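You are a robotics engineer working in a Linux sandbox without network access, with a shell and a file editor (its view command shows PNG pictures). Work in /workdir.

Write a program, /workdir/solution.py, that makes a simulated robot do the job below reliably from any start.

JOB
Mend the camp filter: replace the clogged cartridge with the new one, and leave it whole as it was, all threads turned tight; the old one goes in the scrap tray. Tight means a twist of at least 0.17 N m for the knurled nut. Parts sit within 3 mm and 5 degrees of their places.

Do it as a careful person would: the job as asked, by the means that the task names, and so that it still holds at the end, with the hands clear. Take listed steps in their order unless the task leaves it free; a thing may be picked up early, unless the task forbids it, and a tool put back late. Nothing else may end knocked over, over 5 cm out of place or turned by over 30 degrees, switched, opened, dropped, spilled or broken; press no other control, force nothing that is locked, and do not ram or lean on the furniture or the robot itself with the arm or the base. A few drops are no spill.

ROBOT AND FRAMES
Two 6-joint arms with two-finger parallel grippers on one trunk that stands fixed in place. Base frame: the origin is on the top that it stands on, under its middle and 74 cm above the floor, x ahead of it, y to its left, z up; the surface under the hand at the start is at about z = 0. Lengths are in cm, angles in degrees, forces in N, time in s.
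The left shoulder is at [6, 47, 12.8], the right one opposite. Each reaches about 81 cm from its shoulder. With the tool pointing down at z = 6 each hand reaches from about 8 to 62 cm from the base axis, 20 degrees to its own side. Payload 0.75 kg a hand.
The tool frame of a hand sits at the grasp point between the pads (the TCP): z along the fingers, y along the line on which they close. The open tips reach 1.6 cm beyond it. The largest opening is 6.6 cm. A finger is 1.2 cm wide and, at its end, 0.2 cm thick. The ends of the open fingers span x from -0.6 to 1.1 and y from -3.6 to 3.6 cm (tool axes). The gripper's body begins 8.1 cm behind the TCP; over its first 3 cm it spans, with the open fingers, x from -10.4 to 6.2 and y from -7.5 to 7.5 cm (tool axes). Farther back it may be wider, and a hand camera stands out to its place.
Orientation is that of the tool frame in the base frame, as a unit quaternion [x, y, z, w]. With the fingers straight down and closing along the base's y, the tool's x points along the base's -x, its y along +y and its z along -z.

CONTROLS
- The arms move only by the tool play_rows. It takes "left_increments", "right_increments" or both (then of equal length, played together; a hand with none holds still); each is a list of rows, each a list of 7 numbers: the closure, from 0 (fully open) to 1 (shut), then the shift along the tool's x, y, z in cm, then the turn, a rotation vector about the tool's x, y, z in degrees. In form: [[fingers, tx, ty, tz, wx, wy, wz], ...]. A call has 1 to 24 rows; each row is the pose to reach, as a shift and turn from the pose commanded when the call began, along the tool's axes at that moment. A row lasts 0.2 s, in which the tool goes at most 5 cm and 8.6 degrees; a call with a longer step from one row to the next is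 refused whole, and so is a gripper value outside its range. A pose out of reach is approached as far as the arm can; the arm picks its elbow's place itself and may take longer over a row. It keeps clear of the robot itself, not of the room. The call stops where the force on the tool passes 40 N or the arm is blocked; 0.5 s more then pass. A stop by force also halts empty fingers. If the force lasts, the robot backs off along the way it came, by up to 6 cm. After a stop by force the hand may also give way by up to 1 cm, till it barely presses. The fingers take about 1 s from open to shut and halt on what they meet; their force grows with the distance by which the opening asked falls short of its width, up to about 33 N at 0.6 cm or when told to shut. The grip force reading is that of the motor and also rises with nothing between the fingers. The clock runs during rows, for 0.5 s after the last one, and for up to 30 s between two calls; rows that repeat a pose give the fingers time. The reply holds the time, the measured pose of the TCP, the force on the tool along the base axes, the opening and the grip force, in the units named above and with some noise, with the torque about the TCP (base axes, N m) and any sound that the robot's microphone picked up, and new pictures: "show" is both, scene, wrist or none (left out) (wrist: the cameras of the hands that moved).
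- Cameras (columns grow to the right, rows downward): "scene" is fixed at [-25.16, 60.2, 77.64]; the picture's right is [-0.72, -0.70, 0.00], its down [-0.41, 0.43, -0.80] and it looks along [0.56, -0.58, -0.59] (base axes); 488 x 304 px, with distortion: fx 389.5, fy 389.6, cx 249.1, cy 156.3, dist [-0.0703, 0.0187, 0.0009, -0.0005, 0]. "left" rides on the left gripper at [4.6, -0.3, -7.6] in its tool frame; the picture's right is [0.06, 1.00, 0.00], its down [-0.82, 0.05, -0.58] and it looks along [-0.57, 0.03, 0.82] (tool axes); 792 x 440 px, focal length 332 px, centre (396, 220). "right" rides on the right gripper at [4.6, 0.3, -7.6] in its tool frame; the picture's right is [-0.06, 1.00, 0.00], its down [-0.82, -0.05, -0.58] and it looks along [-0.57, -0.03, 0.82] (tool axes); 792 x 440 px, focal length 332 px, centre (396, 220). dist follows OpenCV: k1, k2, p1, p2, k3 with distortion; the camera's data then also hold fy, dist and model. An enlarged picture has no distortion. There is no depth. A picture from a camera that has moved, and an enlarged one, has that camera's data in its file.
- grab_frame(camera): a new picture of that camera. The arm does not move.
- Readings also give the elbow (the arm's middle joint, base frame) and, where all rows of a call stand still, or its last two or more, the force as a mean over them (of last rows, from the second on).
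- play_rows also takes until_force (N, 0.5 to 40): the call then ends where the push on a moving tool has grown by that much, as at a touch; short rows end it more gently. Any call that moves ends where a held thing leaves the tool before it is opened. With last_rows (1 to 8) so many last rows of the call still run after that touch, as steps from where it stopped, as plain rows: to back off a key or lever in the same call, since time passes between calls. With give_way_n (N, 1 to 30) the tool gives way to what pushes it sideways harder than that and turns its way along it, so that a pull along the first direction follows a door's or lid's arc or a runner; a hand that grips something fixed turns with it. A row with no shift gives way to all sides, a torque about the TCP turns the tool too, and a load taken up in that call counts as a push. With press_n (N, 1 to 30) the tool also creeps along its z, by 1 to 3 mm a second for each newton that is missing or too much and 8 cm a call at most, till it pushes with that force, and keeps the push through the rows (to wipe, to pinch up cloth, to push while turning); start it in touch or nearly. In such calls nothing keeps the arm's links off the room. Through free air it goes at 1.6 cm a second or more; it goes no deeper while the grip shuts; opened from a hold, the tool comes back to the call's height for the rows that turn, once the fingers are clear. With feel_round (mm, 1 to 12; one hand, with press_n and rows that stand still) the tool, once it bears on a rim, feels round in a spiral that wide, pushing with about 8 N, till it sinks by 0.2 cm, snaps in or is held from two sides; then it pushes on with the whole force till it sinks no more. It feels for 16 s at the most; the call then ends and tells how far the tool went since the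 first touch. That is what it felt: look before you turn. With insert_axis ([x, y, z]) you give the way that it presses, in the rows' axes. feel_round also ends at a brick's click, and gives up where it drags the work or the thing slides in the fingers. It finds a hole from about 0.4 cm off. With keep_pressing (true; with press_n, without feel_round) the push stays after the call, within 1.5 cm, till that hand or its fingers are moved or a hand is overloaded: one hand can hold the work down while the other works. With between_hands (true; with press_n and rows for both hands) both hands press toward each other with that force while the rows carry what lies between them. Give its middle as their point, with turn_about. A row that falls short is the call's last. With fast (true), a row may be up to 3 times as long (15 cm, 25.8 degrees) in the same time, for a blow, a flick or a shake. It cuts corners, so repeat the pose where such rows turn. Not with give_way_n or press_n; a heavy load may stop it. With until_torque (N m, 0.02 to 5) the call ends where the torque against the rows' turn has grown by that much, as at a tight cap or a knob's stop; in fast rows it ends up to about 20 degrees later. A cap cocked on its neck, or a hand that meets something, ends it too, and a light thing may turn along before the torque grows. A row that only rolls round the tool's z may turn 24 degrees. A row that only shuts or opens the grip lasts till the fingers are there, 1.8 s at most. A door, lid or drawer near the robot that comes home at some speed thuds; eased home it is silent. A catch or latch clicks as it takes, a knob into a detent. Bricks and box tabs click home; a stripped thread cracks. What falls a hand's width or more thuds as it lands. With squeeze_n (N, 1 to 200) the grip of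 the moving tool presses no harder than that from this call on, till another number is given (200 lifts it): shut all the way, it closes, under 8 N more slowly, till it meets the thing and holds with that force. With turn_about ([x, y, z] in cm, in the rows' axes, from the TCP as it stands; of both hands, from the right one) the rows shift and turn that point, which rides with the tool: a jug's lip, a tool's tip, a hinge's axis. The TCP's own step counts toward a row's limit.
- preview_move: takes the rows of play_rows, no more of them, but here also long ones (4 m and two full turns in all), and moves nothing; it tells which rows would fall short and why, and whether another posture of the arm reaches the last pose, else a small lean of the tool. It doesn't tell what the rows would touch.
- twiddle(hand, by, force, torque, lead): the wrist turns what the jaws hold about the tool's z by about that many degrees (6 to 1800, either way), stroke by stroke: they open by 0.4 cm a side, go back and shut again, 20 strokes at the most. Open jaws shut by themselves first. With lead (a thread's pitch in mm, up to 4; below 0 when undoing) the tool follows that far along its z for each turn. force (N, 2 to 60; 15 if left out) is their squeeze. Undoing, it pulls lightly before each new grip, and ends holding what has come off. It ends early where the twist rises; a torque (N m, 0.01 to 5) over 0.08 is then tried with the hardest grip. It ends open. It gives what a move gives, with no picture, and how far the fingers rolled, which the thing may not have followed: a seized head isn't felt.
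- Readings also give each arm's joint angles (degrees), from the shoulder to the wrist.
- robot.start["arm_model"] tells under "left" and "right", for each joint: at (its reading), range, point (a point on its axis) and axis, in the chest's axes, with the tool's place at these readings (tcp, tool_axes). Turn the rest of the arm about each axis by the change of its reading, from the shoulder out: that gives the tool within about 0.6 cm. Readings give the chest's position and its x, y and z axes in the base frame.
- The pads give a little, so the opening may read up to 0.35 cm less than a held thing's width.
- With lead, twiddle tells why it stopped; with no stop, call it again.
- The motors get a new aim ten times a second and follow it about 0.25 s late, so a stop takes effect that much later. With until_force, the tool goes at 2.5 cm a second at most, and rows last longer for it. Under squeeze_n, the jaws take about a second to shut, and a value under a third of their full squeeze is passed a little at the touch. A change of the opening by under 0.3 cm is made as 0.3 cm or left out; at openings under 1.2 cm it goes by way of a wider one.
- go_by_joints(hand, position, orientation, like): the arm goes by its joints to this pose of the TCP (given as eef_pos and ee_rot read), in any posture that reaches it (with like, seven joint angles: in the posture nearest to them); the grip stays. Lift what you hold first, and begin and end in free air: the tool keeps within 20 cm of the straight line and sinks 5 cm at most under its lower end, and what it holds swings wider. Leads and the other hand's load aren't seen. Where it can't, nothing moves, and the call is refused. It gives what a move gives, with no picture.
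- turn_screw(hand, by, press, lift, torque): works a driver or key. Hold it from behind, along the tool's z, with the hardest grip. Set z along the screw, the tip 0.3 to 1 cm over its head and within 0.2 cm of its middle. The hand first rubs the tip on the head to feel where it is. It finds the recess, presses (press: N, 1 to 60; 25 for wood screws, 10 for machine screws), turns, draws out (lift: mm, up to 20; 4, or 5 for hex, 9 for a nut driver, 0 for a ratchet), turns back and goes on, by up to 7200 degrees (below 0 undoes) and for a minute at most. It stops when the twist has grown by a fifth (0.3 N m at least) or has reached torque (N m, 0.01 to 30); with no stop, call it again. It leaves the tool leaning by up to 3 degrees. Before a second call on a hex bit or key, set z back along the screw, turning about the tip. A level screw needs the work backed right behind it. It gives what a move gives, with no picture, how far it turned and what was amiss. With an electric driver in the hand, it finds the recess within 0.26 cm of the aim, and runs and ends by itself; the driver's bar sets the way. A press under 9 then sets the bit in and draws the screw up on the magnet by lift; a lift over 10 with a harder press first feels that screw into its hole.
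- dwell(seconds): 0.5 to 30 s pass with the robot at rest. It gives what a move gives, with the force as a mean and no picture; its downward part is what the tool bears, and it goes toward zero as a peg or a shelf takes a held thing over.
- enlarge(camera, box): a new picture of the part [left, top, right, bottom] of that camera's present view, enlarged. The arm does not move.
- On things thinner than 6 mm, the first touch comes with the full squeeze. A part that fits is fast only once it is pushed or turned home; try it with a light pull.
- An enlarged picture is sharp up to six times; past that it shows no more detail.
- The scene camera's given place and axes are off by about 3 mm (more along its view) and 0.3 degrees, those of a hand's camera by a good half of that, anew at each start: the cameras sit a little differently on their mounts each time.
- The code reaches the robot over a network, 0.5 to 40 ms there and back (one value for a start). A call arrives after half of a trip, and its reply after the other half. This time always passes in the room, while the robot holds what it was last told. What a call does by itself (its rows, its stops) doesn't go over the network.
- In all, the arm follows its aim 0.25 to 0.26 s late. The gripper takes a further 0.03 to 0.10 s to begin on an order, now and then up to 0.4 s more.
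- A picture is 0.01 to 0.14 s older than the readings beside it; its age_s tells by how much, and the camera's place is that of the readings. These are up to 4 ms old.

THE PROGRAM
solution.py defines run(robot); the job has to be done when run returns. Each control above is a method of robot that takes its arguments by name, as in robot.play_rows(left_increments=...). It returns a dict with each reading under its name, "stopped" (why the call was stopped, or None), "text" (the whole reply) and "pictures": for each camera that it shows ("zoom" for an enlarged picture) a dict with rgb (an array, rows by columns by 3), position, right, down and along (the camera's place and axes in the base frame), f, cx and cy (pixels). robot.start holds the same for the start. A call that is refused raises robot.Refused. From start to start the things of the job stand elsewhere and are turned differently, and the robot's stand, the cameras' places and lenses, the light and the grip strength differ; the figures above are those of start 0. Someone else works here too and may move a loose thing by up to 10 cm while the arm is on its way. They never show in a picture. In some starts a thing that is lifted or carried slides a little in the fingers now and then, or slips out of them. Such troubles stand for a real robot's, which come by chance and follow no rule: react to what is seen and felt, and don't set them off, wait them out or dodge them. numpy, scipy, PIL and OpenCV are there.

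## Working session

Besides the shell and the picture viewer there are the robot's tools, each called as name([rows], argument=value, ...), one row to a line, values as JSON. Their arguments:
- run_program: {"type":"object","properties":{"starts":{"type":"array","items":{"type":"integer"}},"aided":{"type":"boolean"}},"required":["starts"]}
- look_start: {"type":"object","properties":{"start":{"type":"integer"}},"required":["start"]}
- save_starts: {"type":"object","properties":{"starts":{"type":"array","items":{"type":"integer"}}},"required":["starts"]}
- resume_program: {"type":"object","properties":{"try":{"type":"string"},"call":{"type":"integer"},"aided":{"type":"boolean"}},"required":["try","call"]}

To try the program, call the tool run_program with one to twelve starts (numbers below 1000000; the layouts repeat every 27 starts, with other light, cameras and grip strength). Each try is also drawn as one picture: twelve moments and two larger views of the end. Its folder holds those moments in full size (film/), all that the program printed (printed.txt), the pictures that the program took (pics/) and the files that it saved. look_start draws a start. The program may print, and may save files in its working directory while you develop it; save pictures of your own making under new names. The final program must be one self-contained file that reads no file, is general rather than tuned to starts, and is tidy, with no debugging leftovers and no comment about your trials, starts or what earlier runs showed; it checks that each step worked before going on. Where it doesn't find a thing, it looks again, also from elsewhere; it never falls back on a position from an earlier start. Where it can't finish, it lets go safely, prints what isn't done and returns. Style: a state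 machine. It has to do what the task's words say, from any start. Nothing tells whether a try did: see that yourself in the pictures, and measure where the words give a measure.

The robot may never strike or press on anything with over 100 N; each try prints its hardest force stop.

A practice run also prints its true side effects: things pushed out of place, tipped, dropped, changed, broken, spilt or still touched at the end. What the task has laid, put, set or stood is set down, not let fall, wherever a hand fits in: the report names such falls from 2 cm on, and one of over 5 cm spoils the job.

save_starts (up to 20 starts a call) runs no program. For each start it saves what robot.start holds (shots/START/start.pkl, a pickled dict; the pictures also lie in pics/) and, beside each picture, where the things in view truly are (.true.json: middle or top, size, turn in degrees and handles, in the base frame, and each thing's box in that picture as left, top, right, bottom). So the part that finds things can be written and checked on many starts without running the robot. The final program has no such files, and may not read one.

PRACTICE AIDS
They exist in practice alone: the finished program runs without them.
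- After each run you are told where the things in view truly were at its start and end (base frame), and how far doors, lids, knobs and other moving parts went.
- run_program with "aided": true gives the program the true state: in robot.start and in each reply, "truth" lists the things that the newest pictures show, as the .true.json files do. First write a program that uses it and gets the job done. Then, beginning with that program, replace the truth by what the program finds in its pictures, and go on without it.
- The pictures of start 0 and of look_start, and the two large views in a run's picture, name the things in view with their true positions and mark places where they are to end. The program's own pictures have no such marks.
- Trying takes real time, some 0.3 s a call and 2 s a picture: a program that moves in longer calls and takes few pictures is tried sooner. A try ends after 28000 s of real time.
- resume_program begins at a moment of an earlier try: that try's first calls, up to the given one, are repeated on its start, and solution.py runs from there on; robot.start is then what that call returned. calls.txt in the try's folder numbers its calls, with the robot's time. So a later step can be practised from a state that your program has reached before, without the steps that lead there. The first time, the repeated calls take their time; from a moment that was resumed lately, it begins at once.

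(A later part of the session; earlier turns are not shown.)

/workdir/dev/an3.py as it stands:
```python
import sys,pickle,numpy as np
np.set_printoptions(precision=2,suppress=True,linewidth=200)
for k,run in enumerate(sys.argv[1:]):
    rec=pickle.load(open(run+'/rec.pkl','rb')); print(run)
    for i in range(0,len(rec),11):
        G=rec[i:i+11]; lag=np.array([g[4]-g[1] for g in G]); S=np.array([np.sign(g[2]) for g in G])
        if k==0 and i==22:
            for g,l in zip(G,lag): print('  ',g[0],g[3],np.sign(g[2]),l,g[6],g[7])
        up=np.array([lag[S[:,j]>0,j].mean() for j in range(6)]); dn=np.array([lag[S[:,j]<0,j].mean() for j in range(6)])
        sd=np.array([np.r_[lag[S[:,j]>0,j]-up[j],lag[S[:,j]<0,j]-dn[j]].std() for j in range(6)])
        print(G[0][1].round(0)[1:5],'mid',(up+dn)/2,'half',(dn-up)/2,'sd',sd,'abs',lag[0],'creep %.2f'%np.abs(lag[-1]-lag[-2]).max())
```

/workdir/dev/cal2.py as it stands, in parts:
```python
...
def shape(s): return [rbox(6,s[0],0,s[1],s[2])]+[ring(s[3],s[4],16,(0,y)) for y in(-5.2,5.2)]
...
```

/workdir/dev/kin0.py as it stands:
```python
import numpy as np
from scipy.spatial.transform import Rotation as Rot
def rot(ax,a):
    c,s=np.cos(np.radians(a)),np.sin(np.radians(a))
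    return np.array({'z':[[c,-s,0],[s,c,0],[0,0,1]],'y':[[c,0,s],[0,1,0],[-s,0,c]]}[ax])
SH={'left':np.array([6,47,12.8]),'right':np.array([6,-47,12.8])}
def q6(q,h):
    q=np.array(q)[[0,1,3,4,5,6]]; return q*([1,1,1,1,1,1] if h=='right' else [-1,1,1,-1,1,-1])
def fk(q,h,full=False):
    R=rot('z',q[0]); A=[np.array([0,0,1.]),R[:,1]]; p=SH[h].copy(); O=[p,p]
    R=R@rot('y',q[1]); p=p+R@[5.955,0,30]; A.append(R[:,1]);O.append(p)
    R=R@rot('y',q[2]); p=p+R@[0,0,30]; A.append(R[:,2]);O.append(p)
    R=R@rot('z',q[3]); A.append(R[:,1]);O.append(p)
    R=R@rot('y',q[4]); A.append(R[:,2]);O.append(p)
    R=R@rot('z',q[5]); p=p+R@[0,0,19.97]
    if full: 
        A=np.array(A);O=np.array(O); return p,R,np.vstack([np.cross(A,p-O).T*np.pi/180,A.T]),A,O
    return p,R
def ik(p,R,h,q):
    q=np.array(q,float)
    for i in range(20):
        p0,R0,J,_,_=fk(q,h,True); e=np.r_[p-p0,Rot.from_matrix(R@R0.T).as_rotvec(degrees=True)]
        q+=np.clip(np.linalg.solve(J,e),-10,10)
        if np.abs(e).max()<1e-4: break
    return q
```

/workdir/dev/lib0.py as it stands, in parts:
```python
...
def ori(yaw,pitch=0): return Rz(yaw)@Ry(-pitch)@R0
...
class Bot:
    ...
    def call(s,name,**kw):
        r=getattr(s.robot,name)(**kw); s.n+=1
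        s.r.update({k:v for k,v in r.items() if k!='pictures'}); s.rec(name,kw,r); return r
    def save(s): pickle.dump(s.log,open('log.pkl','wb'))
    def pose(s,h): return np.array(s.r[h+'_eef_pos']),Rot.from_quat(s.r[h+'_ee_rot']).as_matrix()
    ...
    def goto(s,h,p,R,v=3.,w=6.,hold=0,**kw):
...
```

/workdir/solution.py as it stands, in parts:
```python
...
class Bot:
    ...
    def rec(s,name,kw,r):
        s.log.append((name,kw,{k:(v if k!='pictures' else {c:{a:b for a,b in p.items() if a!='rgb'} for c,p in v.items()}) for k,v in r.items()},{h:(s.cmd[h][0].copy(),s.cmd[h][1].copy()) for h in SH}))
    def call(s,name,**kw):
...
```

run_program(starts=[21,4])

```text
start 21: the program ran to its end; ended at 116 s after 77 calls; force stops 0; side effects: none; picture: runs/006_start21/film.png
truly, at the start (base frame, cm): new cartridge middle [14.8, -7.4, 4.3], turned -96.0 degrees; carbon block middle [27.0, 5.0, 13.2], turned -90.0 degrees; strainer disc middle [27.0, 5.0, 14.5], turned -90.0 degrees; filter dome middle [27.0, 5.0, 10.0], turned -90.0 degrees; yoke bar middle [27.0, 5.0, 17.5], turned -90.0 degrees; knurled nut middle [27.0, 10.2, 18.8], turned -90.0 degrees; knurled nut middle [27.0, -0.2, 18.8], turned -90.0 degrees; clogged cartridge middle [27.0, 5.0, 8.1], turned -90.0 degrees; scrap top [28.0, 32.0, 0.4], turned -90.0 degrees; filter leaflet middle [50.0, 31.9, 13.3], turned -86.0 degrees; scrap tray middle [28.0, 32.0, 1.3], turned -90.0 degrees; filter base middle [27.0, 5.0, 9.4], turned -90.0 degrees
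truly, at the end (base frame, cm): new cartridge middle [14.8, -7.4, 4.3], turned -96.0 degrees; carbon block middle [27.0, 5.0, 13.2], turned -90.0 degrees; strainer disc middle [27.0, 5.0, 14.5], turned -90.0 degrees; filter dome middle [27.0, 5.0, 10.0], turned -90.0 degrees; yoke bar middle [27.0, 5.0, 17.5], turned -90.0 degrees; knurled nut middle [27.0, 10.2, 18.8], turned -90.0 degrees; knurled nut middle [27.0, -0.2, 18.8], turned -90.0 degrees; clogged cartridge middle [27.0, 5.0, 8.1], turned -90.0 degrees; scrap top [28.0, 32.0, 0.4], turned -90.0 degrees; filter leaflet middle [50.0, 31.9, 13.3], turned -86.0 degrees; scrap tray middle [28.0, 32.0, 1.3], turned -90.0 degrees; filter base middle [27.0, 5.0, 9.4], turned -90.0 degrees

start 4: the program ran to its end; ended at 116 s after 77 calls; force stops 0; side effects: none; picture: runs/006_start4/film.png
truly, at the start (base frame, cm): new cartridge middle [15.3, -13.3, 4.3], turned -98.0 degrees; carbon block middle [22.0, 5.0, 13.2], turned -90.0 degrees; strainer disc middle [22.0, 5.0, 14.5], turned -90.0 degrees; filter dome middle [22.0, 5.0, 10.0], turned -90.0 degrees; yoke bar middle [22.0, 5.0, 17.5], turned -90.0 degrees; knurled nut middle [22.0, 10.2, 18.8], turned -90.0 degrees; knurled nut middle [22.0, -0.2, 18.8], turned -90.0 degrees; clogged cartridge middle [22.0, 5.0, 8.1], turned -90.0 degrees; scrap top [23.0, 32.0, 0.4], turned -90.0 degrees; filter leaflet middle [48.8, 31.4, 13.3], turned -84.0 degrees; scrap tray middle [23.0, 32.0, 1.3], turned -90.0 degrees; filter base middle [22.0, 5.0, 9.4], turned -90.0 degrees
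truly, at the end (base frame, cm): new cartridge middle [15.3, -13.3, 4.3], turned -98.0 degrees; carbon block middle [22.0, 5.0, 13.2], turned -90.0 degrees; strainer disc middle [22.0, 5.0, 14.5], turned -90.0 degrees; filter dome middle [22.0, 5.0, 10.0], turned -90.0 degrees; yoke bar middle [22.0, 5.0, 17.5], turned -90.0 degrees; knurled nut middle [22.0, 10.2, 18.8], turned -90.0 degrees; knurled nut middle [22.0, -0.2, 18.8], turned -90.0 degrees; clogged cartridge middle [22.0, 5.0, 8.1], turned -90.0 degrees; scrap top [23.0, 32.0, 0.4], turned -90.0 degrees; filter leaflet middle [48.8, 31.4, 13.3], turned -84.0 degrees; scrap tray middle [23.0, 32.0, 1.3], turned -90.0 degrees; filter base middle [22.0, 5.0, 9.4], turned -90.0 degrees
```

```bash
cd /workdir; python3 dev/an3.py runs/006_start21 runs/006_start4 | sed 's/  */ /g'
```

```text
runs/006_start21
[-2. 94. 0. 88.] mid [0.04 1.01 0.28 0.01 0.07 0.05] half [0.17 1. 0.46 0.18 0.27 0.17] sd [0.13 0.09 0.16 0.09 0.1 0.19] abs [-0.08 -0.11 -0.02 -0.1 0.26 0.17] creep 0.16
[16. 70. 0. 94.] mid [ 0.02 1.21 0.32 -0.05 0.06 -0.03] half [0.16 1.18 0.26 0.22 0.09 0.14] sd [0.1 0.12 0.22 0.06 0.14 0.17] abs [-0.11 0.18 0.86 0.21 -0.13 0.15] creep 0.15
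 abs 0 [0. 0. 0. 0. 0. 0.] [-0.06 -0.09 1.44 0.07 -0.67 0.2 ] [-22.1, -4.1, -8.9] [0.13, -0.28, -0.01]
 dwell 0 [0. 0. 0. 0. 0. 0.] [-0.06 0.07 1.09 0.07 -0.48 0.2 ] [-19.6, -4.2, -8.2] [0.13, -0.3, -0.02]
 out 2 [-1. -1. 1. -1. -1. -1.] [-0.03 2.69 -0.42 0.37 0.72 0.01] [20.0, 4.0, 6.2] [0.02, 0.38, -0.03]
 back 2 [ 1. 1. -1. 1. 1. 1.] [-0.12 0.1 0.93 -0.27 -0.2 -0.27] [-20.9, -4.7, -9.4] [-0.04, -0.37, 0.0]
 out 8 [-1. -1. 1. -1. -1. -1.] [ 0.16 2.46 0.3 0.35 -0.1 0. ] [25.9, 5.1, 7.1] [0.05, 0.34, -0.03]
 back 8 [ 1. 1. -1. 1. 1. 1.] [-0.15 0.22 0.84 -0.17 -0.35 -0.39] [-21.7, -5.2, -9.9] [-0.03, -0.36, 0.01]
 out 2 [-1. -1. -1. 1. 1. 1.] [ 0.17 2.73 0.39 -0.45 0.2 -0.43] [12.8, 2.4, 1.2] [-0.11, -0.01, 0.01]
 back 2 [ 1. 1. 1. -1. -1. -1.] [-0.1 -0.05 0.42 0.15 -0.04 0.3 ] [4.0, 0.3, 7.4] [0.0, 0.32, -0.01]
 out 8 [-1. -1. -1. 1. 1. 1.] [ 0.17 2.67 0.85 -0.22 -0.24 -0.04] [1.1, -0.4, -7.4] [0.03, -0.33, -0.03]
 back 8 [ 1. 1. 1. -1. -1. -1.] [-0.08 0.03 0.45 0.04 -0.13 0.18] [2.5, -0.3, 5.9] [0.02, 0.36, -0.04]
 dwell 0 [0. 0. 0. 0. 0. 0.] [-0.07 0.12 0.38 0.05 -0.04 0.19] [1.6, -1.8, 5.3] [0.02, 0.32, 0.0]
[ 32. 46. -0. 103.] mid [ 0. 1.36 0.47 -0.02 -0.02 -0.08] half [0.11 1.28 0.28 0.25 0.13 0.2 ] sd [0.06 0.1 0.29 0.12 0.29 0.14] abs [-0.06 -0.09 1.44 0.07 -0.67 0.2 ] creep 0.10
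[30. 67. -0. 83.] mid [ 0.07 1.43 0.4 -0.03 -0.08 0.07] half [0.13 1.16 0.5 0.23 0.2 0.28] sd [0.07 0.16 0.16 0.1 0.12 0.12] abs [-0.02 1.24 -0.13 0.03 0.26 0.22] creep 0.27
[ 9. 104. 0. 67.] mid [-0.01 1.05 0.35 0.04 0.04 -0.03] half [0.21 1.05 0.52 0.19 0.37 0.23] sd [0.09 0.06 0.07 0.16 0.07 0.16] abs [-0.02 2.24 -0.28 0. 0.34 0.23] creep 0.09
[23. 62. 0. 75.] mid [-0.02 1.45 0.35 -0.02 0.06 -0.02] half [0.15 1.08 0.4 0.12 0.21 0.29] sd [0.06 0.12 0.24 0.12 0.16 0.16] abs [-0.01 0.31 0.85 -0.19 -0.11 0.11] creep 0.32
[13. 64. 0. 73.] mid [ 0.02 1.17 0.5 -0.05 0.13 0.05] half [0.08 1.08 0.56 0.17 0.37 0.18] sd [0.05 0.15 0.17 0.15 0.16 0.17] abs [-0.08 2.37 -0.1 0.01 0.4 0.19] creep 0.27
runs/006_start4
[-2. 94. 0. 88.] mid [ 0.03 0.92 0.39 -0.06 0.04 -0.05] half [0.2 0.91 0.44 0.31 0.22 0.14] sd [0.1 0.14 0.19 0.12 0.17 0.21] abs [-0.12 -0.12 -0.01 -0.09 0.37 0.13] creep 0.11
[16. 70. 0. 94.] mid [ 0.03 1.25 0.23 -0.01 0.14 0.08] half [0.17 1.09 0.45 0.28 0.26 0.21] sd [0.09 0.15 0.2 0.09 0.19 0.13] abs [-0.27 0.03 0.94 0.31 -0.19 -0.11] creep 0.14
[ 32. 46. -0. 103.] mid [ 0.06 1.52 0.26 -0.1 0.04 -0.01] half [0.18 1.28 0.56 0.19 0.38 0.26] sd [0.05 0.12 0.2 0.07 0.15 0.14] abs [-0.17 -0.13 1.49 0.19 -0.69 0.11] creep 0.14
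[30. 67. -0. 83.] mid [ 0.02 1.28 0.65 -0.1 -0.22 0.06] half [0.12 1.28 0.46 0.27 0.27 0.16] sd [0.08 0.19 0.29 0.09 0.2 0.19] abs [-0.14 1.46 -0.56 0.03 0.6 -0.01] creep 0.33
[ 9. 104. -0. 67.] mid [ 0.02 1.04 0.34 -0.03 -0.04 -0.01] half [0.2 1.04 0.4 0.27 0.23 0.17] sd [0.09 0.09 0.12 0.12 0.11 0.23] abs [ 0. 2.1 -0.2 -0.02 0.17 0.26] creep 0.07
[23. 62. 0. 75.] mid [ 0.02 1.51 0.23 -0. 0.19 -0.03] half [0.14 1.07 0.37 0.21 0.15 0.2 ] sd [0.06 0.17 0.4 0.15 0.29 0.1 ] abs [-0.07 0.14 1.15 -0.04 -0.37 -0.09] creep 0.23
[13. 64. 0. 73.] mid [ 0.03 1.17 0.46 -0.08 0.12 0.04] half [0.13 1.16 0.4 0.28 0.21 0.12] sd [0.1 0.19 0.33 0.09 0.3 0.14] abs [-0.02 2.4 -0.13 0.04 0.41 0.02] creep 0.23
```

```bash
cd /workdir; cat > dev/e4.py <<'EOF'
def run(robot):
    b=Bot(robot); h='right'; f=open('out.txt','w')
    def at(r,z,pit=0): return SH[h]*[1,1,0]+[r*np.cos(.2),r*np.sin(.2),z],ori(11.5,pit)
    p,R=at(48,20.5)
    b.call('go_by_joints',hand=h,position=list(p),orientation=list(Rot.from_matrix(R).as_quat())); b.cmd[h]=(p,R)
    out=robot.preview_move(right_increments=[[0,-.5*i,0,0,0,0,0] for i in range(1,17)]); print(out['text'],file=f)
    def note(r):
        q=b.r[h+'_joint angles']; P=b.pose(h)[0]-SH[h]
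        print('r %.1f'%r,'got %.2f %.2f'%(np.hypot(*P[:2]),P[2]+12.8),q,b.r[h+'_force'],b.r[h+'_wrist_torque'],b.r['stopped'],b.r['text'].split('chest axes')[1][58:],b.r['text'].split('clock')[0],file=f)
    for r in (50,51,52,52.5,53,53.3,53.6,53.9,54.3,53.5,53,52,50):
        b.goto(h,*at(r,20.5),v=.5); note(r)
    for r in (52,53):
      for z in (20.5,19.5,21,20.5):
        b.goto(h,*at(r,z),v=.5); note(r)
    print(b.r['text'],file=f)
    b.save()
EOF
cat dev/lib0.py dev/kin0.py dev/e4.py > solution.py
```

```text
(no output)
```

run_program(starts=[21], aided=true)

```text
start 21: the program ran to its end; ended at 22 s after 23 calls; force stops 0; side effects: none; picture: runs/007_start21/film.png
truly, at the start (base frame, cm): new cartridge middle [14.8, -7.4, 4.3], turned -96.0 degrees; carbon block middle [27.0, 5.0, 13.2], turned -90.0 degrees; strainer disc middle [27.0, 5.0, 14.5], turned -90.0 degrees; filter dome middle [27.0, 5.0, 10.0], turned -90.0 degrees; yoke bar middle [27.0, 5.0, 17.5], turned -90.0 degrees; knurled nut middle [27.0, 10.2, 18.8], turned -90.0 degrees; knurled nut middle [27.0, -0.2, 18.8], turned -90.0 degrees; clogged cartridge middle [27.0, 5.0, 8.1], turned -90.0 degrees; scrap top [28.0, 32.0, 0.4], turned -90.0 degrees; filter leaflet middle [50.0, 31.9, 13.3], turned -86.0 degrees; scrap tray middle [28.0, 32.0, 1.3], turned -90.0 degrees; filter base middle [27.0, 5.0, 9.4], turned -90.0 degrees
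truly, at the end (base frame, cm): new cartridge middle [14.8, -7.4, 4.3], turned -96.0 degrees; carbon block middle [27.0, 5.0, 13.2], turned -90.0 degrees; strainer disc middle [27.0, 5.0, 14.5], turned -90.0 degrees; filter dome middle [27.0, 5.0, 10.0], turned -90.0 degrees; yoke bar middle [27.0, 5.0, 17.5], turned -90.0 degrees; knurled nut middle [27.0, 10.2, 18.8], turned -90.0 degrees; knurled nut middle [27.0, -0.2, 18.8], turned -90.0 degrees; clogged cartridge middle [27.0, 5.0, 8.1], turned -90.0 degrees; scrap top [28.0, 32.0, 0.4], turned -90.0 degrees; filter leaflet middle [50.0, 31.9, 13.3], turned -86.0 degrees; scrap tray middle [28.0, 32.0, 1.3], turned -90.0 degrees; filter base middle [27.0, 5.0, 9.4], turned -90.0 degrees
```

```bash
cd /workdir; head -24 runs/007_start21/out.txt | cut -c1-420
```

```text
right hand would fall short: row 13, 14, 15, 16 (row 13: the arm is stretched; short by 0.6 cm and 0.0 degrees; no clear posture reaches the last pose from here; it does with the tool turned by [25.0, -17.0, 0.0] degrees about the base axes)
r 50.0 got 49.92 19.71 [11.5, 31.1, 0.0, 50.8, -0.1, 99.2, -0.1] [-21.1, -5.4, -7.9] [0.12, -0.33, 0.02] None  
r 51.0 got 50.93 19.77 [11.5, 34.2, 0.0, 45.3, -0.1, 101.6, 0.0] [-22.4, -5.5, -9.0] [0.09, -0.33, 0.06] None  
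r 52.0 got 51.86 19.78 [11.5, 37.5, 0.0, 39.4, -0.1, 104.2, 0.0] [-25.2, -5.1, -10.2] [0.1, -0.3, 0.04] None  
r 52.5 got 52.39 19.79 [11.5, 39.7, 0.0, 35.5, -0.1, 105.9, 0.0] [-25.2, -5.9, -10.1] [0.1, -0.3, 0.03] None  
r 53.0 got 52.92 19.74 [11.5, 42.3, 0.0, 30.8, -0.1, 108.0, 0.0] [-26.3, -6.0, -10.6] [0.12, -0.35, 0.02] None  
r 53.3 got 53.23 19.74 [11.5, 44.1, 0.0, 27.5, -0.1, 109.5, 0.0] [-25.8, -5.0, -10.2] [0.08, -0.32, 0.02] None  
r 53.6 got 53.58 19.74 [11.5, 46.5, 0.0, 22.8, -0.1, 111.7, 0.0] [-21.4, -5.2, -9.3] [0.1, -0.34, 0.06] None  
r 53.9 got 53.88 19.75 [11.5, 50.3, 0.0, 15.4, -0.1, 115.3, 0.0] [-10.5, -3.1, -2.6] [0.11, -0.3, 0.03] None  
r 54.3 got 53.96 19.61 [11.5, 51.5, 0.0, 13.2, -0.1, 116.3, 0.0] [-6.2, -1.1, -0.5] [0.1, -0.32, 0.04] None  
r 53.5 got 53.36 17.77 [11.5, 45.1, 0.0, 29.5, -0.1, 108.4, 0.0] [28.7, 5.7, 7.7] [-0.06, 0.25, -0.01] None  
r 53.0 got 52.89 17.90 [11.5, 42.8, 0.0, 33.6, -0.1, 106.5, 0.0] [30.1, 5.4, 8.4] [-0.14, 0.3, -0.03] None  
r 52.0 got 51.88 17.90 [11.5, 38.5, 0.0, 41.4, -0.1, 103.0, 0.0] [28.6, 6.6, 6.5] [-0.14, 0.33, 0.0] None  
r 50.0 got 49.76 18.19 [11.5, 31.8, 0.0, 52.6, -0.1, 98.4, 0.0] [24.5, 5.3, 6.6] [-0.09, 0.33, 0.02] None  
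r 52.0 got 51.51 19.86 [11.5, 35.9, 0.0, 42.2, -0.1, 102.7, 0.0] [-24.3, -4.9, -9.5] [0.05, -0.28, 0.0] None  
r 52.0 got 51.69 18.91 [11.5, 36.0, 0.0, 43.9, -0.1, 100.9, 0.0] [8.2, 0.8, 6.3] [-0.13, 0.35, 0.01] None  
r 52.0 got 51.47 20.28 [11.5, 36.1, 0.0, 41.0, -0.1, 103.7, 0.0] [-24.3, -5.4, -9.4] [0.04, -0.34, -0.02] None  
r 52.0 got 51.60 20.05 [11.5, 36.1, 0.0, 41.4, -0.1, 103.1, 0.0] [5.8, 1.3, 5.6] [-0.11, 0.3, -0.04] None  
r 53.0 got 52.48 19.78 [11.5, 39.7, 0.0, 35.5, -0.1, 105.6, 0.0] [-26.2, -5.3, -10.4] [0.07, -0.34, -0.02] None  
r 53.0 got 52.64 18.19 [11.5, 39.7, 0.0, 38.5, -0.1, 103.1, 0.0] [14.2, 4.1, 6.3] [-0.08, 0.32, -0.03] None  
r 53.0 got 52.57 20.17 [11.5, 40.6, 0.0, 33.1, -0.1, 107.1, 0.0] [-26.3, -4.1, -10.4] [0.06, -0.33, -0.02] None  
r 53.0 got 52.66 19.64 [11.5, 40.6, 0.0, 34.1, -0.1, 106.2, 0.0] [10.1, 2.3, 7.2] [-0.07, 0.35, -0.01] None  
clock: 22.4
left_eef_pos: [30.67, 28.49, 32.68]
```

```bash
mkdir -p /workdir/src; cd /workdir; cat > src/a_geom.py <<'EOF'
import cv2
import numpy as np
from scipy.spatial.transform import Rotation

UP = np.array([0.0, 0.0, 1.0])


class Trouble(Exception):
    """A step did not work out."""


# ---------------------------------------------------------------- geometry (cm, degrees)

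def turn(rotvec):
    return cv2.Rodrigues(np.radians(np.asarray(rotvec, float)))[0]


def rotvec(R):
    return Rotation.from_matrix(R).as_rotvec(degrees=True)


def about_y(angle):
    c, s = np.cos(np.radians(angle)), np.sin(np.radians(angle))
    return np.array([[c, 0, s], [0, 1, 0], [-s, 0, c]])


def about_z(angle):
    c, s = np.cos(np.radians(angle)), np.sin(np.radians(angle))
    return np.array([[c, -s, 0], [s, c, 0], [0, 0, 1]])


def unit(v):
    return v / np.linalg.norm(v, axis=-1, keepdims=True)


def wrap(angle, period=360.0):
    return (angle + period / 2) % period - period / 2


def heading(v):
    return float(np.degrees(np.arctan2(v[1], v[0])))


def towards(angle):
    return about_z(angle)[:, 0]


def flat(v):
    return np.array([v[0], v[1], 0.0])


def span(v):
    return float(np.hypot(v[0], v[1]))


def angle_between(a, b):
    return float(np.degrees(np.arctan2(np.linalg.norm(np.cross(a, b)), a @ b)))


def swing(a, b):
    """The least rotation that takes direction a to direction b."""
    axis = np.cross(a, b)
    return turn(axis / (np.linalg.norm(axis) + 1e-12) * angle_between(a, b))


class Pose:
    """A place and an orientation."""

    def __init__(self, p=(0, 0, 0), R=np.eye(3)):
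        self.p, self.R = np.array(p, float), np.array(R, float)

    def __matmul__(self, other):
        return Pose(self.p + self.R @ other.p, self.R @ other.R)

    def __call__(self, points):
        return np.asarray(points, float) @ self.R.T + self.p

    @property
    def axis(self):
        return self.R[:, 2]

    @property
    def tilt(self):
        return angle_between(self.axis, UP)

    def inverse(self):
        return Pose(-self.R.T @ self.p, self.R.T)

    def shifted(self, by):
        return Pose(self.p + by, self.R)

    def raised(self, by):
        return self.shifted(UP * by)

    def nudged(self, x):
        """Shifted by x[:3] and turned about its own origin by x[3:], both along the world's axes."""
        return Pose(self.p + x[:3], turn(x[3:]) @ self.R)

    def to(self, other):
        """The nudge that leads to the other pose."""
        return np.r_[other.p - self.p, rotvec(other.R @ self.R.T)]


def pointing_down(yaw, lean=0.0):
    """Tool axes with the hand's camera looking towards yaw, and the fingers leaning that way."""
    return about_z(yaw) @ about_y(180 - lean)


# ---------------------------------------------------------------- arm kinematics

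UPPER_ARM = np.array([5.955, 0.0, 30.0])
FOREARM, HAND = 30.0, 19.97
JOINT_LOW = np.array([-170, -100, 16, -170, -100, -172])
JOINT_HIGH = np.array([170, 67, 170, 170, 122, 172])


def forward(q):
    """Tool pose seen from the shoulder, and its Jacobian (cm and degrees per degree)."""
    R, point = np.eye(3), np.zeros(3)
    axes, points = [], []
    links = (0 * UP, UPPER_ARM, FOREARM * UP, 0 * UP, 0 * UP, HAND * UP)
    for angle, column, link in zip(q, (2, 1, 1, 2, 1, 2), links):
        axes.append(R[:, column])
        points.append(point)
        R = R @ (about_z(angle) if column == 2 else about_y(angle))
        point = point + R @ link
    axes = np.array(axes)
    return Pose(point, R), np.vstack([np.radians(np.cross(axes, point - np.array(points))).T, axes.T])


def inverse(pose):
    """Joint angles (elbow up) for a tool pose seen from the shoulder; None if it is too far."""
    wrist = pose.p - HAND * pose.axis
    upper, far = np.linalg.norm(UPPER_ARM), np.linalg.norm(wrist)
    if not 5 < far < upper + FOREARM:
        return None
    bend = np.degrees(np.arccos((far ** 2 - upper ** 2 - FOREARM ** 2) / (2 * upper * FOREARM)))
    inner = np.degrees(np.arccos((far ** 2 + upper ** 2 - FOREARM ** 2) / (2 * upper * far)))
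    kink = heading(UPPER_ARM[[2, 0]])
    q = [heading(wrist), heading([wrist[2], span(wrist)]) - inner - kink, bend + kink]
    M = (about_z(q[0]) @ about_y(q[1] + q[2])).T @ pose.R
    return np.array(q + [heading(M[:, 2]), heading([M[2, 2], span(M[:, 2])]), heading([-M[2, 0], M[2, 1]])])

EOF
cat > src/b_vision.py <<'EOF'

# ---------------------------------------------------------------- pictures and edges

class View:
    """A picture with the best known pose of its camera."""

    def __init__(self, picture):
        self.image = np.asarray(picture["rgb"], np.float32)
        self.f = picture["f"]
        self.centre = np.array([picture["cx"], picture["cy"]]) - 0.5
        axes = np.array([picture["right"], picture["down"], picture["along"]]).T
        self.camera = Pose(picture["position"], Rotation.from_matrix(axes).as_matrix())
        self.hidden = np.zeros(self.image.shape[:2], np.uint8)

    def project(self, points):
        d = (np.asarray(points, float) - self.camera.p) @ self.camera.R
        return self.centre + self.f * d[..., :2] / np.maximum(d[..., 2:], 0.5)

    def depth(self, points):
        return (points - self.camera.p) @ self.camera.axis

    def on_level(self, pixels, z):
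        """Where the rays through these pixels meet the level z."""
        q = (np.asarray(pixels, float) - self.centre) / self.f
        rays = np.concatenate([q, np.ones_like(q[..., :1])], -1) @ self.camera.R.T
        return self.camera.p + rays * (z - self.camera.p[2]) / np.minimum(rays[..., 2:], -1e-3)

    def colours(self, pixels):
        pixels = pixels.astype(np.float32)
        return cv2.remap(self.image, pixels[..., 0], pixels[..., 1], cv2.INTER_LINEAR, borderValue=(np.nan,) * 3)

    def cover(self, clouds, margin=3):
        """The mask of what is hidden, with the outlines of these point clouds added."""
        mask = self.hidden.copy()
        for cloud in clouds:
            cloud = cloud[self.depth(cloud) > 0.5]
            if len(cloud) > 2:
                hull = cv2.convexHull(np.round(self.project(cloud)).astype(np.int32))
                cv2.fillConvexPoly(mask, hull, 1)
                cv2.polylines(mask, [hull], True, 1, 2 * margin + 1)
        return mask

    def shows(self, pixels, mask):
        height, width = mask.shape
        u, v = np.moveaxis(np.round(pixels).astype(int), -1, 0)
        within = (u > 3) & (u < width - 4) & (v > 3) & (v < height - 4)
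        return within & (mask[np.clip(v, 0, height - 1), np.clip(u, 0, width - 1)] == 0)


def blueness(c):
    return (c[..., 2] - c[..., 0]) / (c.sum(-1) + 20)


def darker(inside, outside):
    return np.log((outside.sum(-1) + 15) / (inside.sum(-1) + 15)) / 0.7


def bluer(inside, outside):
    gain = (blueness(inside) - np.maximum(blueness(outside), -0.02)) / 0.12
    return np.where(blueness(inside) > 0.06, gain, 0)


def find_edges(view, pixels, normals, reach, test):
    """Along each normal, the nearest step that passes the test (a score of about 1 or more)."""
    steps = np.arange(-reach - 3, reach + 3.01, 0.5)
    profile = view.colours(pixels[:, None] + steps[None, :, None] * normals[:, None])
    at = [profile[:, k:k + len(steps) - 12] for k in range(13)]
    score = np.nan_to_num(test((at[1] + at[3] + at[4]) / 3, (at[8] + at[9] + at[11]) / 3), nan=-1)
    slope = np.nan_to_num(np.linalg.norm(at[4] - at[8], axis=-1))
    slope /= slope.max(1, keepdims=True) + 1e-6
    best = (np.minimum(score, 1) + 0.3 * slope - 0.3 * np.abs(steps[6:-6]) / reach).argmax(1)
    found = score[np.arange(len(pixels)), best] > 0.5
    offset = steps[6:-6][best]
    fine = np.arange(-2.5, 2.51, 0.5)
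    for _ in range(2):
        profile = view.colours(pixels[:, None] + (offset[:, None] + fine)[..., None] * normals[:, None])
        step = profile[:, :2].mean(1) - profile[:, -2:].mean(1)
        slope = np.einsum("nsc,nc->ns", profile[:, :-1] - profile[:, 1:], step)
        slope = np.clip(slope - 0.3 * slope.max(1, keepdims=True), 0, None)
        offset = offset + np.nan_to_num(slope @ (fine[1:] - 0.25) / (slope.sum(1) + 1e-9))
    return pixels + offset[:, None] * normals, found


def circle(radius, z, count=48, centre=(0, 0)):
    a = np.arange(count) * 2 * np.pi / count
    return np.c_[centre[0] + radius * np.cos(a), centre[1] + radius * np.sin(a), np.full(count, z)]


def lathe(*profile):
    return np.vstack([circle(radius, z) for radius, z in profile])


def box(half_x, half_y, low, high):
    return np.array([[x, y, z] for x in (-half_x, half_x) for y in (-half_y, half_y) for z in (low, high)], float)


def rounded_box(half_x, half_y, low, high, radius):
    angles = np.radians(np.linspace(0, 90, 5))
    ball = np.array([[np.cos(e) * np.cos(a), np.cos(e) * np.sin(a), np.sin(e)] for e in angles for a in angles])
    corners = box(half_x - radius, half_y - radius, low + radius, high - radius)
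    return np.vstack([c + radius * ball * np.sign(c - corners.mean(0)) for c in corners])


class Outline:
    """The silhouette of a convex cloud of points; keep picks the stretches that are to be used."""

    def __init__(self, cloud, test, keep=None, step=4):
        self.cloud, self.test, self.keep, self.step = cloud, test, keep, step

    def trace(self, view, pose):
        """Points on the edge in the thing's own frame, and their outward normals in the picture."""
        world = pose(self.cloud)
        pixels, depth = view.project(world), np.maximum(view.depth(world), 0.5)
        a = cv2.convexHull(pixels.astype(np.float32), returnPoints=False).ravel()
        b = np.roll(a, -1)
        side = pixels[b] - pixels[a]
        length = np.linalg.norm(side, axis=1)
        run = np.r_[0, np.cumsum(length)]
        s = np.arange(0, run[-1], max(self.step, run[-1] / 500))
        k = np.searchsorted(run, s, "right") - 1
        t = (s - run[k]) / length[k]
        t = (t * depth[a[k]] / (t * depth[a[k]] + (1 - t) * depth[b[k]]))[:, None]
        points = self.cloud[a[k]] * (1 - t) + self.cloud[b[k]] * t
        normals = side[k][:, ::-1] * [1, -1] / length[k, None]
        keep = self.keep(points, pose.inverse()(view.camera.p)) if self.keep else slice(None)
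        return points[keep], normals[keep]


class Line:
    """A straight edge from a to b; the outside is to the left of it in the picture."""

    def __init__(self, a, b, test, count=10):
        self.points, self.test = np.linspace(a, b, count), test

    def trace(self, view, pose):
        ends = view.project(pose(self.points[[0, -1]]))
        return self.points, np.tile(unit(ends[1] - ends[0])[::-1] * [1, -1], (len(self.points), 1))


class Sighting:
    """The outcome of a fit: the pose, what the picture told about it, and how well the edges agreed."""

    def __init__(self, pose, information, matched, expected, pixels):
        self.pose, self.information, self.matched, self.pixels = pose, information, matched, pixels
        self.share = matched / max(expected, 1)


def traced(view, edges, pose, mask):
    """For each edge, those of its points that are in sight, with their pixels and normals."""
    for edge in edges:
        points, normals = edge.trace(view, pose)
        pixels = view.project(pose(points))
        shown = view.shows(pixels, mask)
        if shown.any():
            yield edge, points[shown], pixels[shown], normals[shown]


def best_shift(view, edges, pose, mask, reach):
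    """The shift in the picture at which most edges pass their tests."""
    steps = np.arange(-reach, reach + 1, max(1.5, reach / 24))
    shifts = np.stack(np.meshgrid(steps, steps), -1).reshape(-1, 2)
    total = -0.02 * np.linalg.norm(shifts, axis=1)
    gap = max(2.0, steps[1] - steps[0])
    for edge, _, pixels, normals in traced(view, edges, pose, mask):
        at = pixels[None] + shifts[:, None]
        score = edge.test(view.colours(at - gap * normals), view.colours(at + gap * normals))
        total = total + (np.clip(np.nan_to_num(score), 0, 1) * view.shows(at, mask)).sum(1)
    return shifts[total.argmax()]


def locate(view, edges, guess, spread, blockers=(), search=0, reaches=(6, 4, 2.5, 2)):
    """Fit a thing's pose to its edges. spread: the guess's standard deviations or its covariance."""
    spread = np.asarray(spread, float)
    prior = np.linalg.inv(spread if spread.ndim == 2 else np.diag(spread ** 2))
    mask = view.cover(blockers)
    x, pose = np.zeros(6), guess
    shift = best_shift(view, edges, guess, mask, search) if search else np.zeros(2)
    for reach in reaches:
        rows = [(points, normals, *find_edges(view, pixels + shift, normals, reach, edge.test))
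                for edge, points, pixels, normals in traced(view, edges, pose, mask)]
        shift = np.zeros(2)
        if not rows:
            return Sighting(guess, np.zeros((6, 6)), 0, 0, np.zeros((0, 2)))
        points, normals, seen, found = (np.concatenate(column) for column in zip(*rows))
        points, normals, seen = points[found], normals[found], seen[found]
        noise = 0.3 * np.sqrt(max(len(points) / 15, 1))
        for width in (4 * reach, reach, reach / 3, reach / 4, reach / 4):
            world = pose(points)
            pixels = view.project(world)
            miss = ((pixels - seen) * normals).sum(1)
            across = np.c_[normals, -(normals * (pixels - view.centre)).sum(1) / view.f]
            pull = across @ view.camera.R.T * (view.f / view.depth(world))[:, None]
            J = np.c_[pull, np.radians(np.cross(world - pose.p, pull))]
            weight = 1 / (1 + (miss / width) ** 2) / noise ** 2
            information = J.T @ (J * weight[:, None])
            x = x - np.linalg.solve(information + prior, J.T @ (weight * miss) + prior @ x)
            pose = guess.nudged(x)
    close = np.abs(miss) < 1.2
    return Sighting(pose, information, int(close.sum()), len(found), seen[close])

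EOF
cat > src/c_arm.py <<'EOF'

# ---------------------------------------------------------------- one arm

FULL_OPENING = 6.6
FINGER = np.array([[-1.289, 0.313, -1.5], [-0.13, -0.02, 1.583], [0.748, -0.018, 1.583],
                   [0.795, 0.393, 1.583], [1.394, 1.813, -1.5]])


def finger_corners(opening, side):
    return (FINGER + [0, opening / 2, 0]) * [1, side, 1]


def finger_edges(opening):
    edges = []
    for side in (-1, 1):
        corners = finger_corners(opening, side)
        for a, b in ((0, 1), (1, 2), (3, 4)):
            a, b = (corners[a], corners[b])[::side]
            edges.append(Line(a + 0.15 * (b - a), b + 0.15 * (a - b), darker))
    return edges


def finger_clouds(opening):
    """Convex pieces that hide what the fingers hide from the hand's camera."""
    clouds = []
    for side in (-1, 1):
        c = finger_corners(opening, side)
        root, knuckle = c[1] + 2.6 * (c[0] - c[1]), c[3] + 1.5 * (c[4] - c[3])
        wide = np.array([0, 14.0 * side, 0])
        clouds += [np.vstack([c, root, knuckle]), np.vstack([root, knuckle, root + wide, knuckle + wide])]
    return clouds


class Arm:
    """An arm with its hand and camera. Poses are true ones, in the frame that is tied to the filter.

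    errors holds what the readings are off by: six joint offsets, the shoulder's shift,
    and the camera's shift and turn on its mount. Pictures of the filter and the fingers refine it.
    """

    def __init__(self, robot, name):
        self.robot, self.name = robot, name
        start = robot.start
        self.signs = np.array([1, 1, 1, 1, 1, 1] if name == "right" else [-1, 1, 1, -1, 1, -1])
        self.shoulder = np.add(start["chest position"], start["arm_model"][name]["point"][1])
        self.errors = np.zeros(15)
        self.doubt = np.diag(np.array([1.5, 1, 1.5, 3, 3, 3, 1, 1, 0.1, 0.25, 0.25, 0.25, 0.2, 0.2, 0.2]) ** 2)
        self.read(start)
        self.mount = self.reading().inverse() @ View(start["pictures"][name]).camera
        self.command = self.q - self.lag(self.q, 0)
        self.closure, self.last_fix = 0.0, self.q

    # readings and poses

    def read(self, reply):
        q = np.delete(reply[self.name + "_joint angles"], 2) * self.signs
        rotation = Rotation.from_quat(reply[self.name + "_ee_rot"]).as_matrix()
        self.q = self.refined(q, Pose(reply[self.name + "_eef_pos"], rotation))
        self.width = reply[self.name + "_width"]
        self.reply = reply
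        return reply

    def refined(self, q, reading):
        """Joint angles near q that agree with a read tool pose, which has finer steps than they."""
        pose, J = forward(q)
        J, miss = (a * np.array([1 / 0.015] * 3 + [1 / 0.07] * 3) for a in (J.T, pose.shifted(self.shoulder).to(reading)))
        return q + np.linalg.solve(J @ J.T + np.eye(6) / 0.05 ** 2, J @ miss)

    def reading(self):
        return forward(self.q)[0].shifted(self.shoulder)

    def pose(self, q=None, errors=None):
        errors = self.errors if errors is None else errors
        return forward((self.q if q is None else q) + errors[:6])[0].shifted(self.shoulder + errors[6:9])

    def camera(self, errors=None):
        errors = self.errors if errors is None else errors
        return self.pose(errors=errors) @ self.mount.nudged(errors[9:])

    def joints(self, pose):
        """The readings at which the tool truly has this pose; None if it is out of reach."""
        q = inverse(pose.shifted(-self.shoulder - self.errors[6:9]))
        if q is None:
            return None
        q = q - self.errors[:6]
        return q if np.all((q > JOINT_LOW) & (q < JOINT_HIGH)) else None

    def bearing(self, point):
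        return heading(point - self.shoulder)

    # pictures

    def look(self, at=None, zoom=1.0):
        """A picture from the hand, if asked enlarged round a point."""
        if at is None:
            picture = self.robot.grab_frame(camera=self.name)["pictures"][self.name]
        else:
            whole = self.robot.start["pictures"][self.name]
            size = np.array(whole["rgb"].shape[1::-1])
            d = self.camera().inverse()(at)
            middle = np.clip(size / 2 + whole["f"] * d[:2] / d[2], size / zoom / 2, size - size / zoom / 2)
            corners = np.round(np.r_[middle - size / zoom / 2, middle + size / zoom / 2])
            picture = self.robot.enlarge(camera=self.name, box=[int(c) for c in corners])["pictures"]["zoom"]
        view = View(picture)
        self.q = self.refined(self.q, view.camera @ self.mount.inverse())
        view.camera = self.camera()
        view.hidden = view.cover([self.pose()(c) for c in finger_clouds(self.width)], round(view.f / 110))
        return view

    def learn(self, view, edges, true_pose, apparent, blockers=(), search=0, least=25):
        """Refine the errors from a thing whose pose is known. apparent(errors): where it would seem to be."""
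        H = np.array([true_pose.to(apparent(self.errors + 0.01 * e)) / 0.01 for e in np.eye(15)]).T
        spread = H @ self.doubt @ H.T + np.diag([0.01] * 3 + [0.03] * 3) ** 2
        sight = locate(view, edges, true_pose, spread, blockers, search, (10, 6, 4, 2.5, 2) if search else (4, 2.5, 2))
        if sight.matched >= least and sight.share > 0.4:
            gain = self.doubt @ H.T @ np.linalg.inv(spread)
            left = np.linalg.inv(np.linalg.inv(spread) + sight.information)
            self.errors = self.errors + gain @ true_pose.to(sight.pose)
            self.doubt = self.doubt - gain @ (spread - left) @ gain.T
            view.camera = self.camera()
            return sight
        return None

    def learn_from_fingers(self, view):
        hidden, view.hidden = view.hidden, 0 * view.hidden
        hand, mount = self.pose(), self.mount.nudged(self.errors[9:])
        sight = self.learn(view, finger_edges(self.width), hand,
                           lambda errors: hand @ mount @ self.mount.nudged(errors[9:]).inverse(), search=24)
        view.hidden = hidden
        return sight

    def learn_from_landmark(self, view, edges, pose, blockers=(), search=0):
        moved = min(np.abs(self.q - self.last_fix)[:5].max() / 30, 1) + 0.05
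        self.doubt[:6, :6] += np.eye(6) * 0.08 ** 2 * moved
        self.last_fix = self.q
        return self.learn(view, edges, pose, lambda errors: view.camera @ self.camera(errors).inverse() @ pose,
                          blockers, search)

    # motion

    @staticmethod
    def lag(q, way):
        """How far the joints rest off their command, by gravity and by friction against the way they went."""
        pose = forward(q)[0]
        out = span(pose.p - HAND * pose.axis)
        sag = np.array([0, 0.028 * out, 0.37, 0, 0, 0])
        return sag - way * np.array([0.17, 0.3 + 0.019 * out, 0.5, 0.25, 0.28, 0.28])

    def play(self, commands, closure=None, **options):
        """Send joint commands as rows, in as many calls as they need."""
        self.closure = self.closure if closure is None else closure
        path = [self.command]
        for command in commands:
            step = forward(path[-1])[0].to(forward(command)[0])
            parts = int(max(np.linalg.norm(step[:3]) / 4.6, np.linalg.norm(step[3:]) / 8.2)) + 1
            path += list(np.linspace(path[-1], command, parts + 1)[1:])
        for first in range(1, len(path), 24):
            origin = forward(self.command)[0].inverse()
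            steps = [origin @ forward(command)[0] for command in path[first:first + 24]]
            rows = [[float(v) for v in (self.closure, *s.p, *rotvec(s.R))] for s in steps]
            reply = self.read(self.robot.play_rows(**{self.name + "_increments": rows}, **options))
            self.command = path[first:first + 24][-1]
            if reply["stopped"]:
                self.command = self.q - self.lag(self.q, 0)
                raise Trouble(f"the {self.name} arm was stopped: {reply['stopped']}")

    def follow(self, path, **options):
        """Pass through these joint readings, leading each joint by its friction."""
        path = np.array([self.q] + list(path))
        ways = np.clip(np.diff(path, axis=0) / 0.03, -1, 1)
        self.play([q - self.lag(q, way) for q, way in zip(path[1:], ways)], **options)

    def move(self, goal, speed=2.5, spin=6.0):
        """Go straight to a pose; speed and spin are per row."""
        start = self.pose()
        step = start.to(goal)
        count = int(max(np.linalg.norm(step[:3]) / speed, np.linalg.norm(step[3:]) / spin)) + 2
        shares = np.minimum(np.arange(1, count + 1) / (count - 0.7), 1)
        shares[-2] = min(shares[-2], 1 - 0.3 / count)
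        path = [self.joints(start.nudged(step * share)) for share in shares]
        if any(q is None for q in path):
            raise Trouble(f"the {self.name} arm cannot reach {np.round(goal.p, 1)}")
        self.follow(path)

    def grip(self, opening, force=None):
        options = {} if force is None else {"squeeze_n": force}
        self.play([self.command], float(np.clip(1 - opening / FULL_OPENING, 0, 1)), **options)

    def take_command(self):
        """Make the command a known one again, in free air."""
        command = self.q - self.lag(self.q, 0)
        pose = forward(command)[0].shifted(self.shoulder)
        self.read(self.robot.go_by_joints(hand=self.name, position=pose.p.tolist(),
                                          orientation=Rotation.from_matrix(pose.R).as_quat().tolist()))
        self.command = command

EOF
cat > dev/dbg.py <<'EOF'

# ======== development only
import pickle, time, base64, zlib
np.set_printoptions(precision=2, suppress=True, linewidth=220)
_LOG = open('log.txt', 'w')
class Spy:
    def __init__(s, robot):
        s._r = robot; s.start = robot.start; s.Refused = robot.Refused; s.n = 0; s.clock = 0; s.truth = {}; s.calls = []
        s.note(robot.start)
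    def note(s, r):
        s.clock = r.get('clock', s.clock)
        if 'truth' in r:
            T = {}
            for x in r['truth']: T.setdefault(x['name'], []).append(x)
            s.truth.update(T)
    def __getattr__(s, name):
        def call(**kw):
            r = getattr(s._r, name)(**kw); s.n += 1; s.note(r)
            s.calls.append((s.n, name, kw, {k: v for k, v in r.items() if k not in ('pictures', 'truth')}))
            extra = [l for l in r.get('text', '').split('\n') if l and not l.startswith(('left_', 'right_', 'clock', 'chest', 'left joints', 'right joints')) and 'times; it has' not in l]
            if extra or r.get('stopped'): log('  ROBOT:', name, r.get('stopped'), extra)
            return r
        return call
SPY = [None]
def log(*a):
    print('[%d %.0fs]' % (SPY[0].n, SPY[0].clock) if SPY[0] else '', *a, file=_LOG); _LOG.flush()
def tru(name):
    return [(x['centre'], x['tilt'], x['yaw']) for x in SPY[0].truth.get(name, [])]
def keep(view, tag, **more):
    d = dict(view.__dict__); d['image'] = d['image'].astype(np.uint8); d['camera'] = (view.camera.p, view.camera.R); d.update(more)
    open('v%04d_%s.pkl' % (SPY[0].n, tag), 'wb').write(zlib.compress(pickle.dumps(d), 1))
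def st(arm, tag=''):
    P = arm.pose(); r = arm.reply; h = arm.name
    log(tag, h[0], 'p', P.p, 'ax', -P.axis[:2] * 57.3, 'lag', arm.q - arm.command, 'q6 %.0f' % arm.q[5], 'w', arm.width, r[h + '_finger_force'], 'F', r.get(h + '_mean force', r[h + '_force']), 'T', r[h + '_wrist_torque'])
EOF
cat > dev/e5.py <<'EOF'
BASE=[Outline(rounded_box(6,9.52,0,2.85,.56),bluer,lambda P,c:P[:,2]>1.4)]
def setup(robot,names=('right',)):
    robot=SPY[0]=Spy(robot)
    C=flat(robot.truth['filter base'][0]['centre']); F=Pose(C); arms={}
    for h in names:
        a=arms[h]=Arm(robot,h); a.doubt[6:8,6:8]=np.eye(2)*.05**2; a.take_command(); az=a.bearing(C); u=towards(az)
        for k,(back,z,yaw,lean) in enumerate(((16,30,0,0),(12,25,35,8),(12,25,-35,8),(18,22,0,20),(6,26,0,0))):
            a.move(Pose(C-u*back+[0,0,z],pointing_down(az+yaw,lean)))
            v=a.look(); f=a.learn_from_fingers(v) if k<3 else None
            s=a.learn_from_landmark(v,BASE,F,search=50 if k==0 else 12)
            log(h,f and (f.matched,f.share),s and (s.matched,round(s.share,2)),a.errors)
    return robot,C,F,arms
def settle(a,goal,n=3):
    for i in range(n):
        e=a.pose().to(goal)
        if np.abs(e[:3]).max()<.05: break
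        a.follow([a.joints(goal)]*2)
    log('settled',i,a.pose().to(goal))
def run(robot):
    robot,C,F,arms=setup(robot); a=arms['right']
    N=C+[0,-5.2,0]; az=a.bearing(N); R=pointing_down(az)
    a.move(Pose(N+[0,0,23],R)); v=a.look(); a.learn_from_landmark(v,BASE,F); log(a.errors)
    a.grip(4.2)
    G=Pose(N+[0,0,20.1],R)
    a.move(G.raised(1.8)); st(a); settle(a,G.raised(1.8)); a.move(G,speed=.5); st(a); settle(a,G); keep(a.look(),'pre')
    a.grip(0,15); st(a,'gripped'); keep(a.look(),'grip'); log(tru('knurled nut'))
    for k in range(6):
        r=a.read(robot.twiddle(hand='right',by=-540,lead=-1.0,force=20)); st(a,'tw'); keep(a.look(),'tw'); log(tru('knurled nut'),tru('filter base'))
        if a.width<3: break
    pickle.dump(robot.calls,open('calls.pkl','wb'))
EOF
cat > dev/mk.sh <<'EOF'
#!/bin/sh
cd /workdir; cat src/a_geom.py src/b_vision.py src/c_arm.py dev/dbg.py "$@" > solution.py; python3 -m py_compile solution.py
EOF
chmod +x dev/mk.sh; dev/mk.sh dev/e5.py
```

```text
(no output)
```

run_program(starts=[8], aided=true)

```text
start 8: the program ran to its end; ended at 91 s after 27 calls; force stops 0; side effects: none; picture: runs/008_start8/film.png
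truly, at the start (base frame, cm): new cartridge middle [31.0, -28.6, 4.3], turned -55.0 degrees; carbon block middle [32.0, -10.0, 13.2], turned -90.0 degrees; strainer disc middle [32.0, -10.0, 14.5], turned -90.0 degrees; filter dome middle [32.0, -10.0, 10.0], turned -90.0 degrees; yoke bar middle [32.0, -10.0, 17.5], turned -90.0 degrees; knurled nut middle [32.0, -4.8, 18.8], turned -90.0 degrees; knurled nut middle [32.0, -15.2, 18.8], turned -90.0 degrees; clogged cartridge middle [32.0, -10.0, 8.1], turned -90.0 degrees; scrap top [33.0, 17.0, 0.4], turned -90.0 degrees; filter base middle [32.0, -10.0, 9.4], turned -90.0 degrees; filter leaflet middle [53.9, 24.2, 13.3], turned -96.0 degrees; scrap tray middle [33.0, 17.0, 1.3], turned -90.0 degrees
truly, at the end (base frame, cm): new cartridge middle [31.0, -28.6, 4.3], turned -55.0 degrees; carbon block middle [32.1, -10.1, 13.2], turned -91.0 degrees; strainer disc middle [32.1, -10.1, 14.5], turned -91.0 degrees; filter dome middle [32.1, -10.1, 10.0], turned -91.0 degrees; yoke bar middle [32.1, -10.1, 17.5], turned -91.0 degrees; knurled nut middle [32.1, -4.9, 18.8], turned -91.0 degrees; knurled nut middle [32.0, -15.3, 18.9], turned 99.0 degrees; clogged cartridge middle [32.1, -10.1, 8.1], turned -91.0 degrees; scrap top [33.0, 17.0, 0.4], turned -90.0 degrees; filter base middle [32.1, -10.1, 9.4], turned -91.0 degrees; scrap tray middle [33.0, 17.0, 1.3], turned -90.0 degrees; filter leaflet middle [53.9, 24.2, 13.3], turned -96.0 degrees
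```

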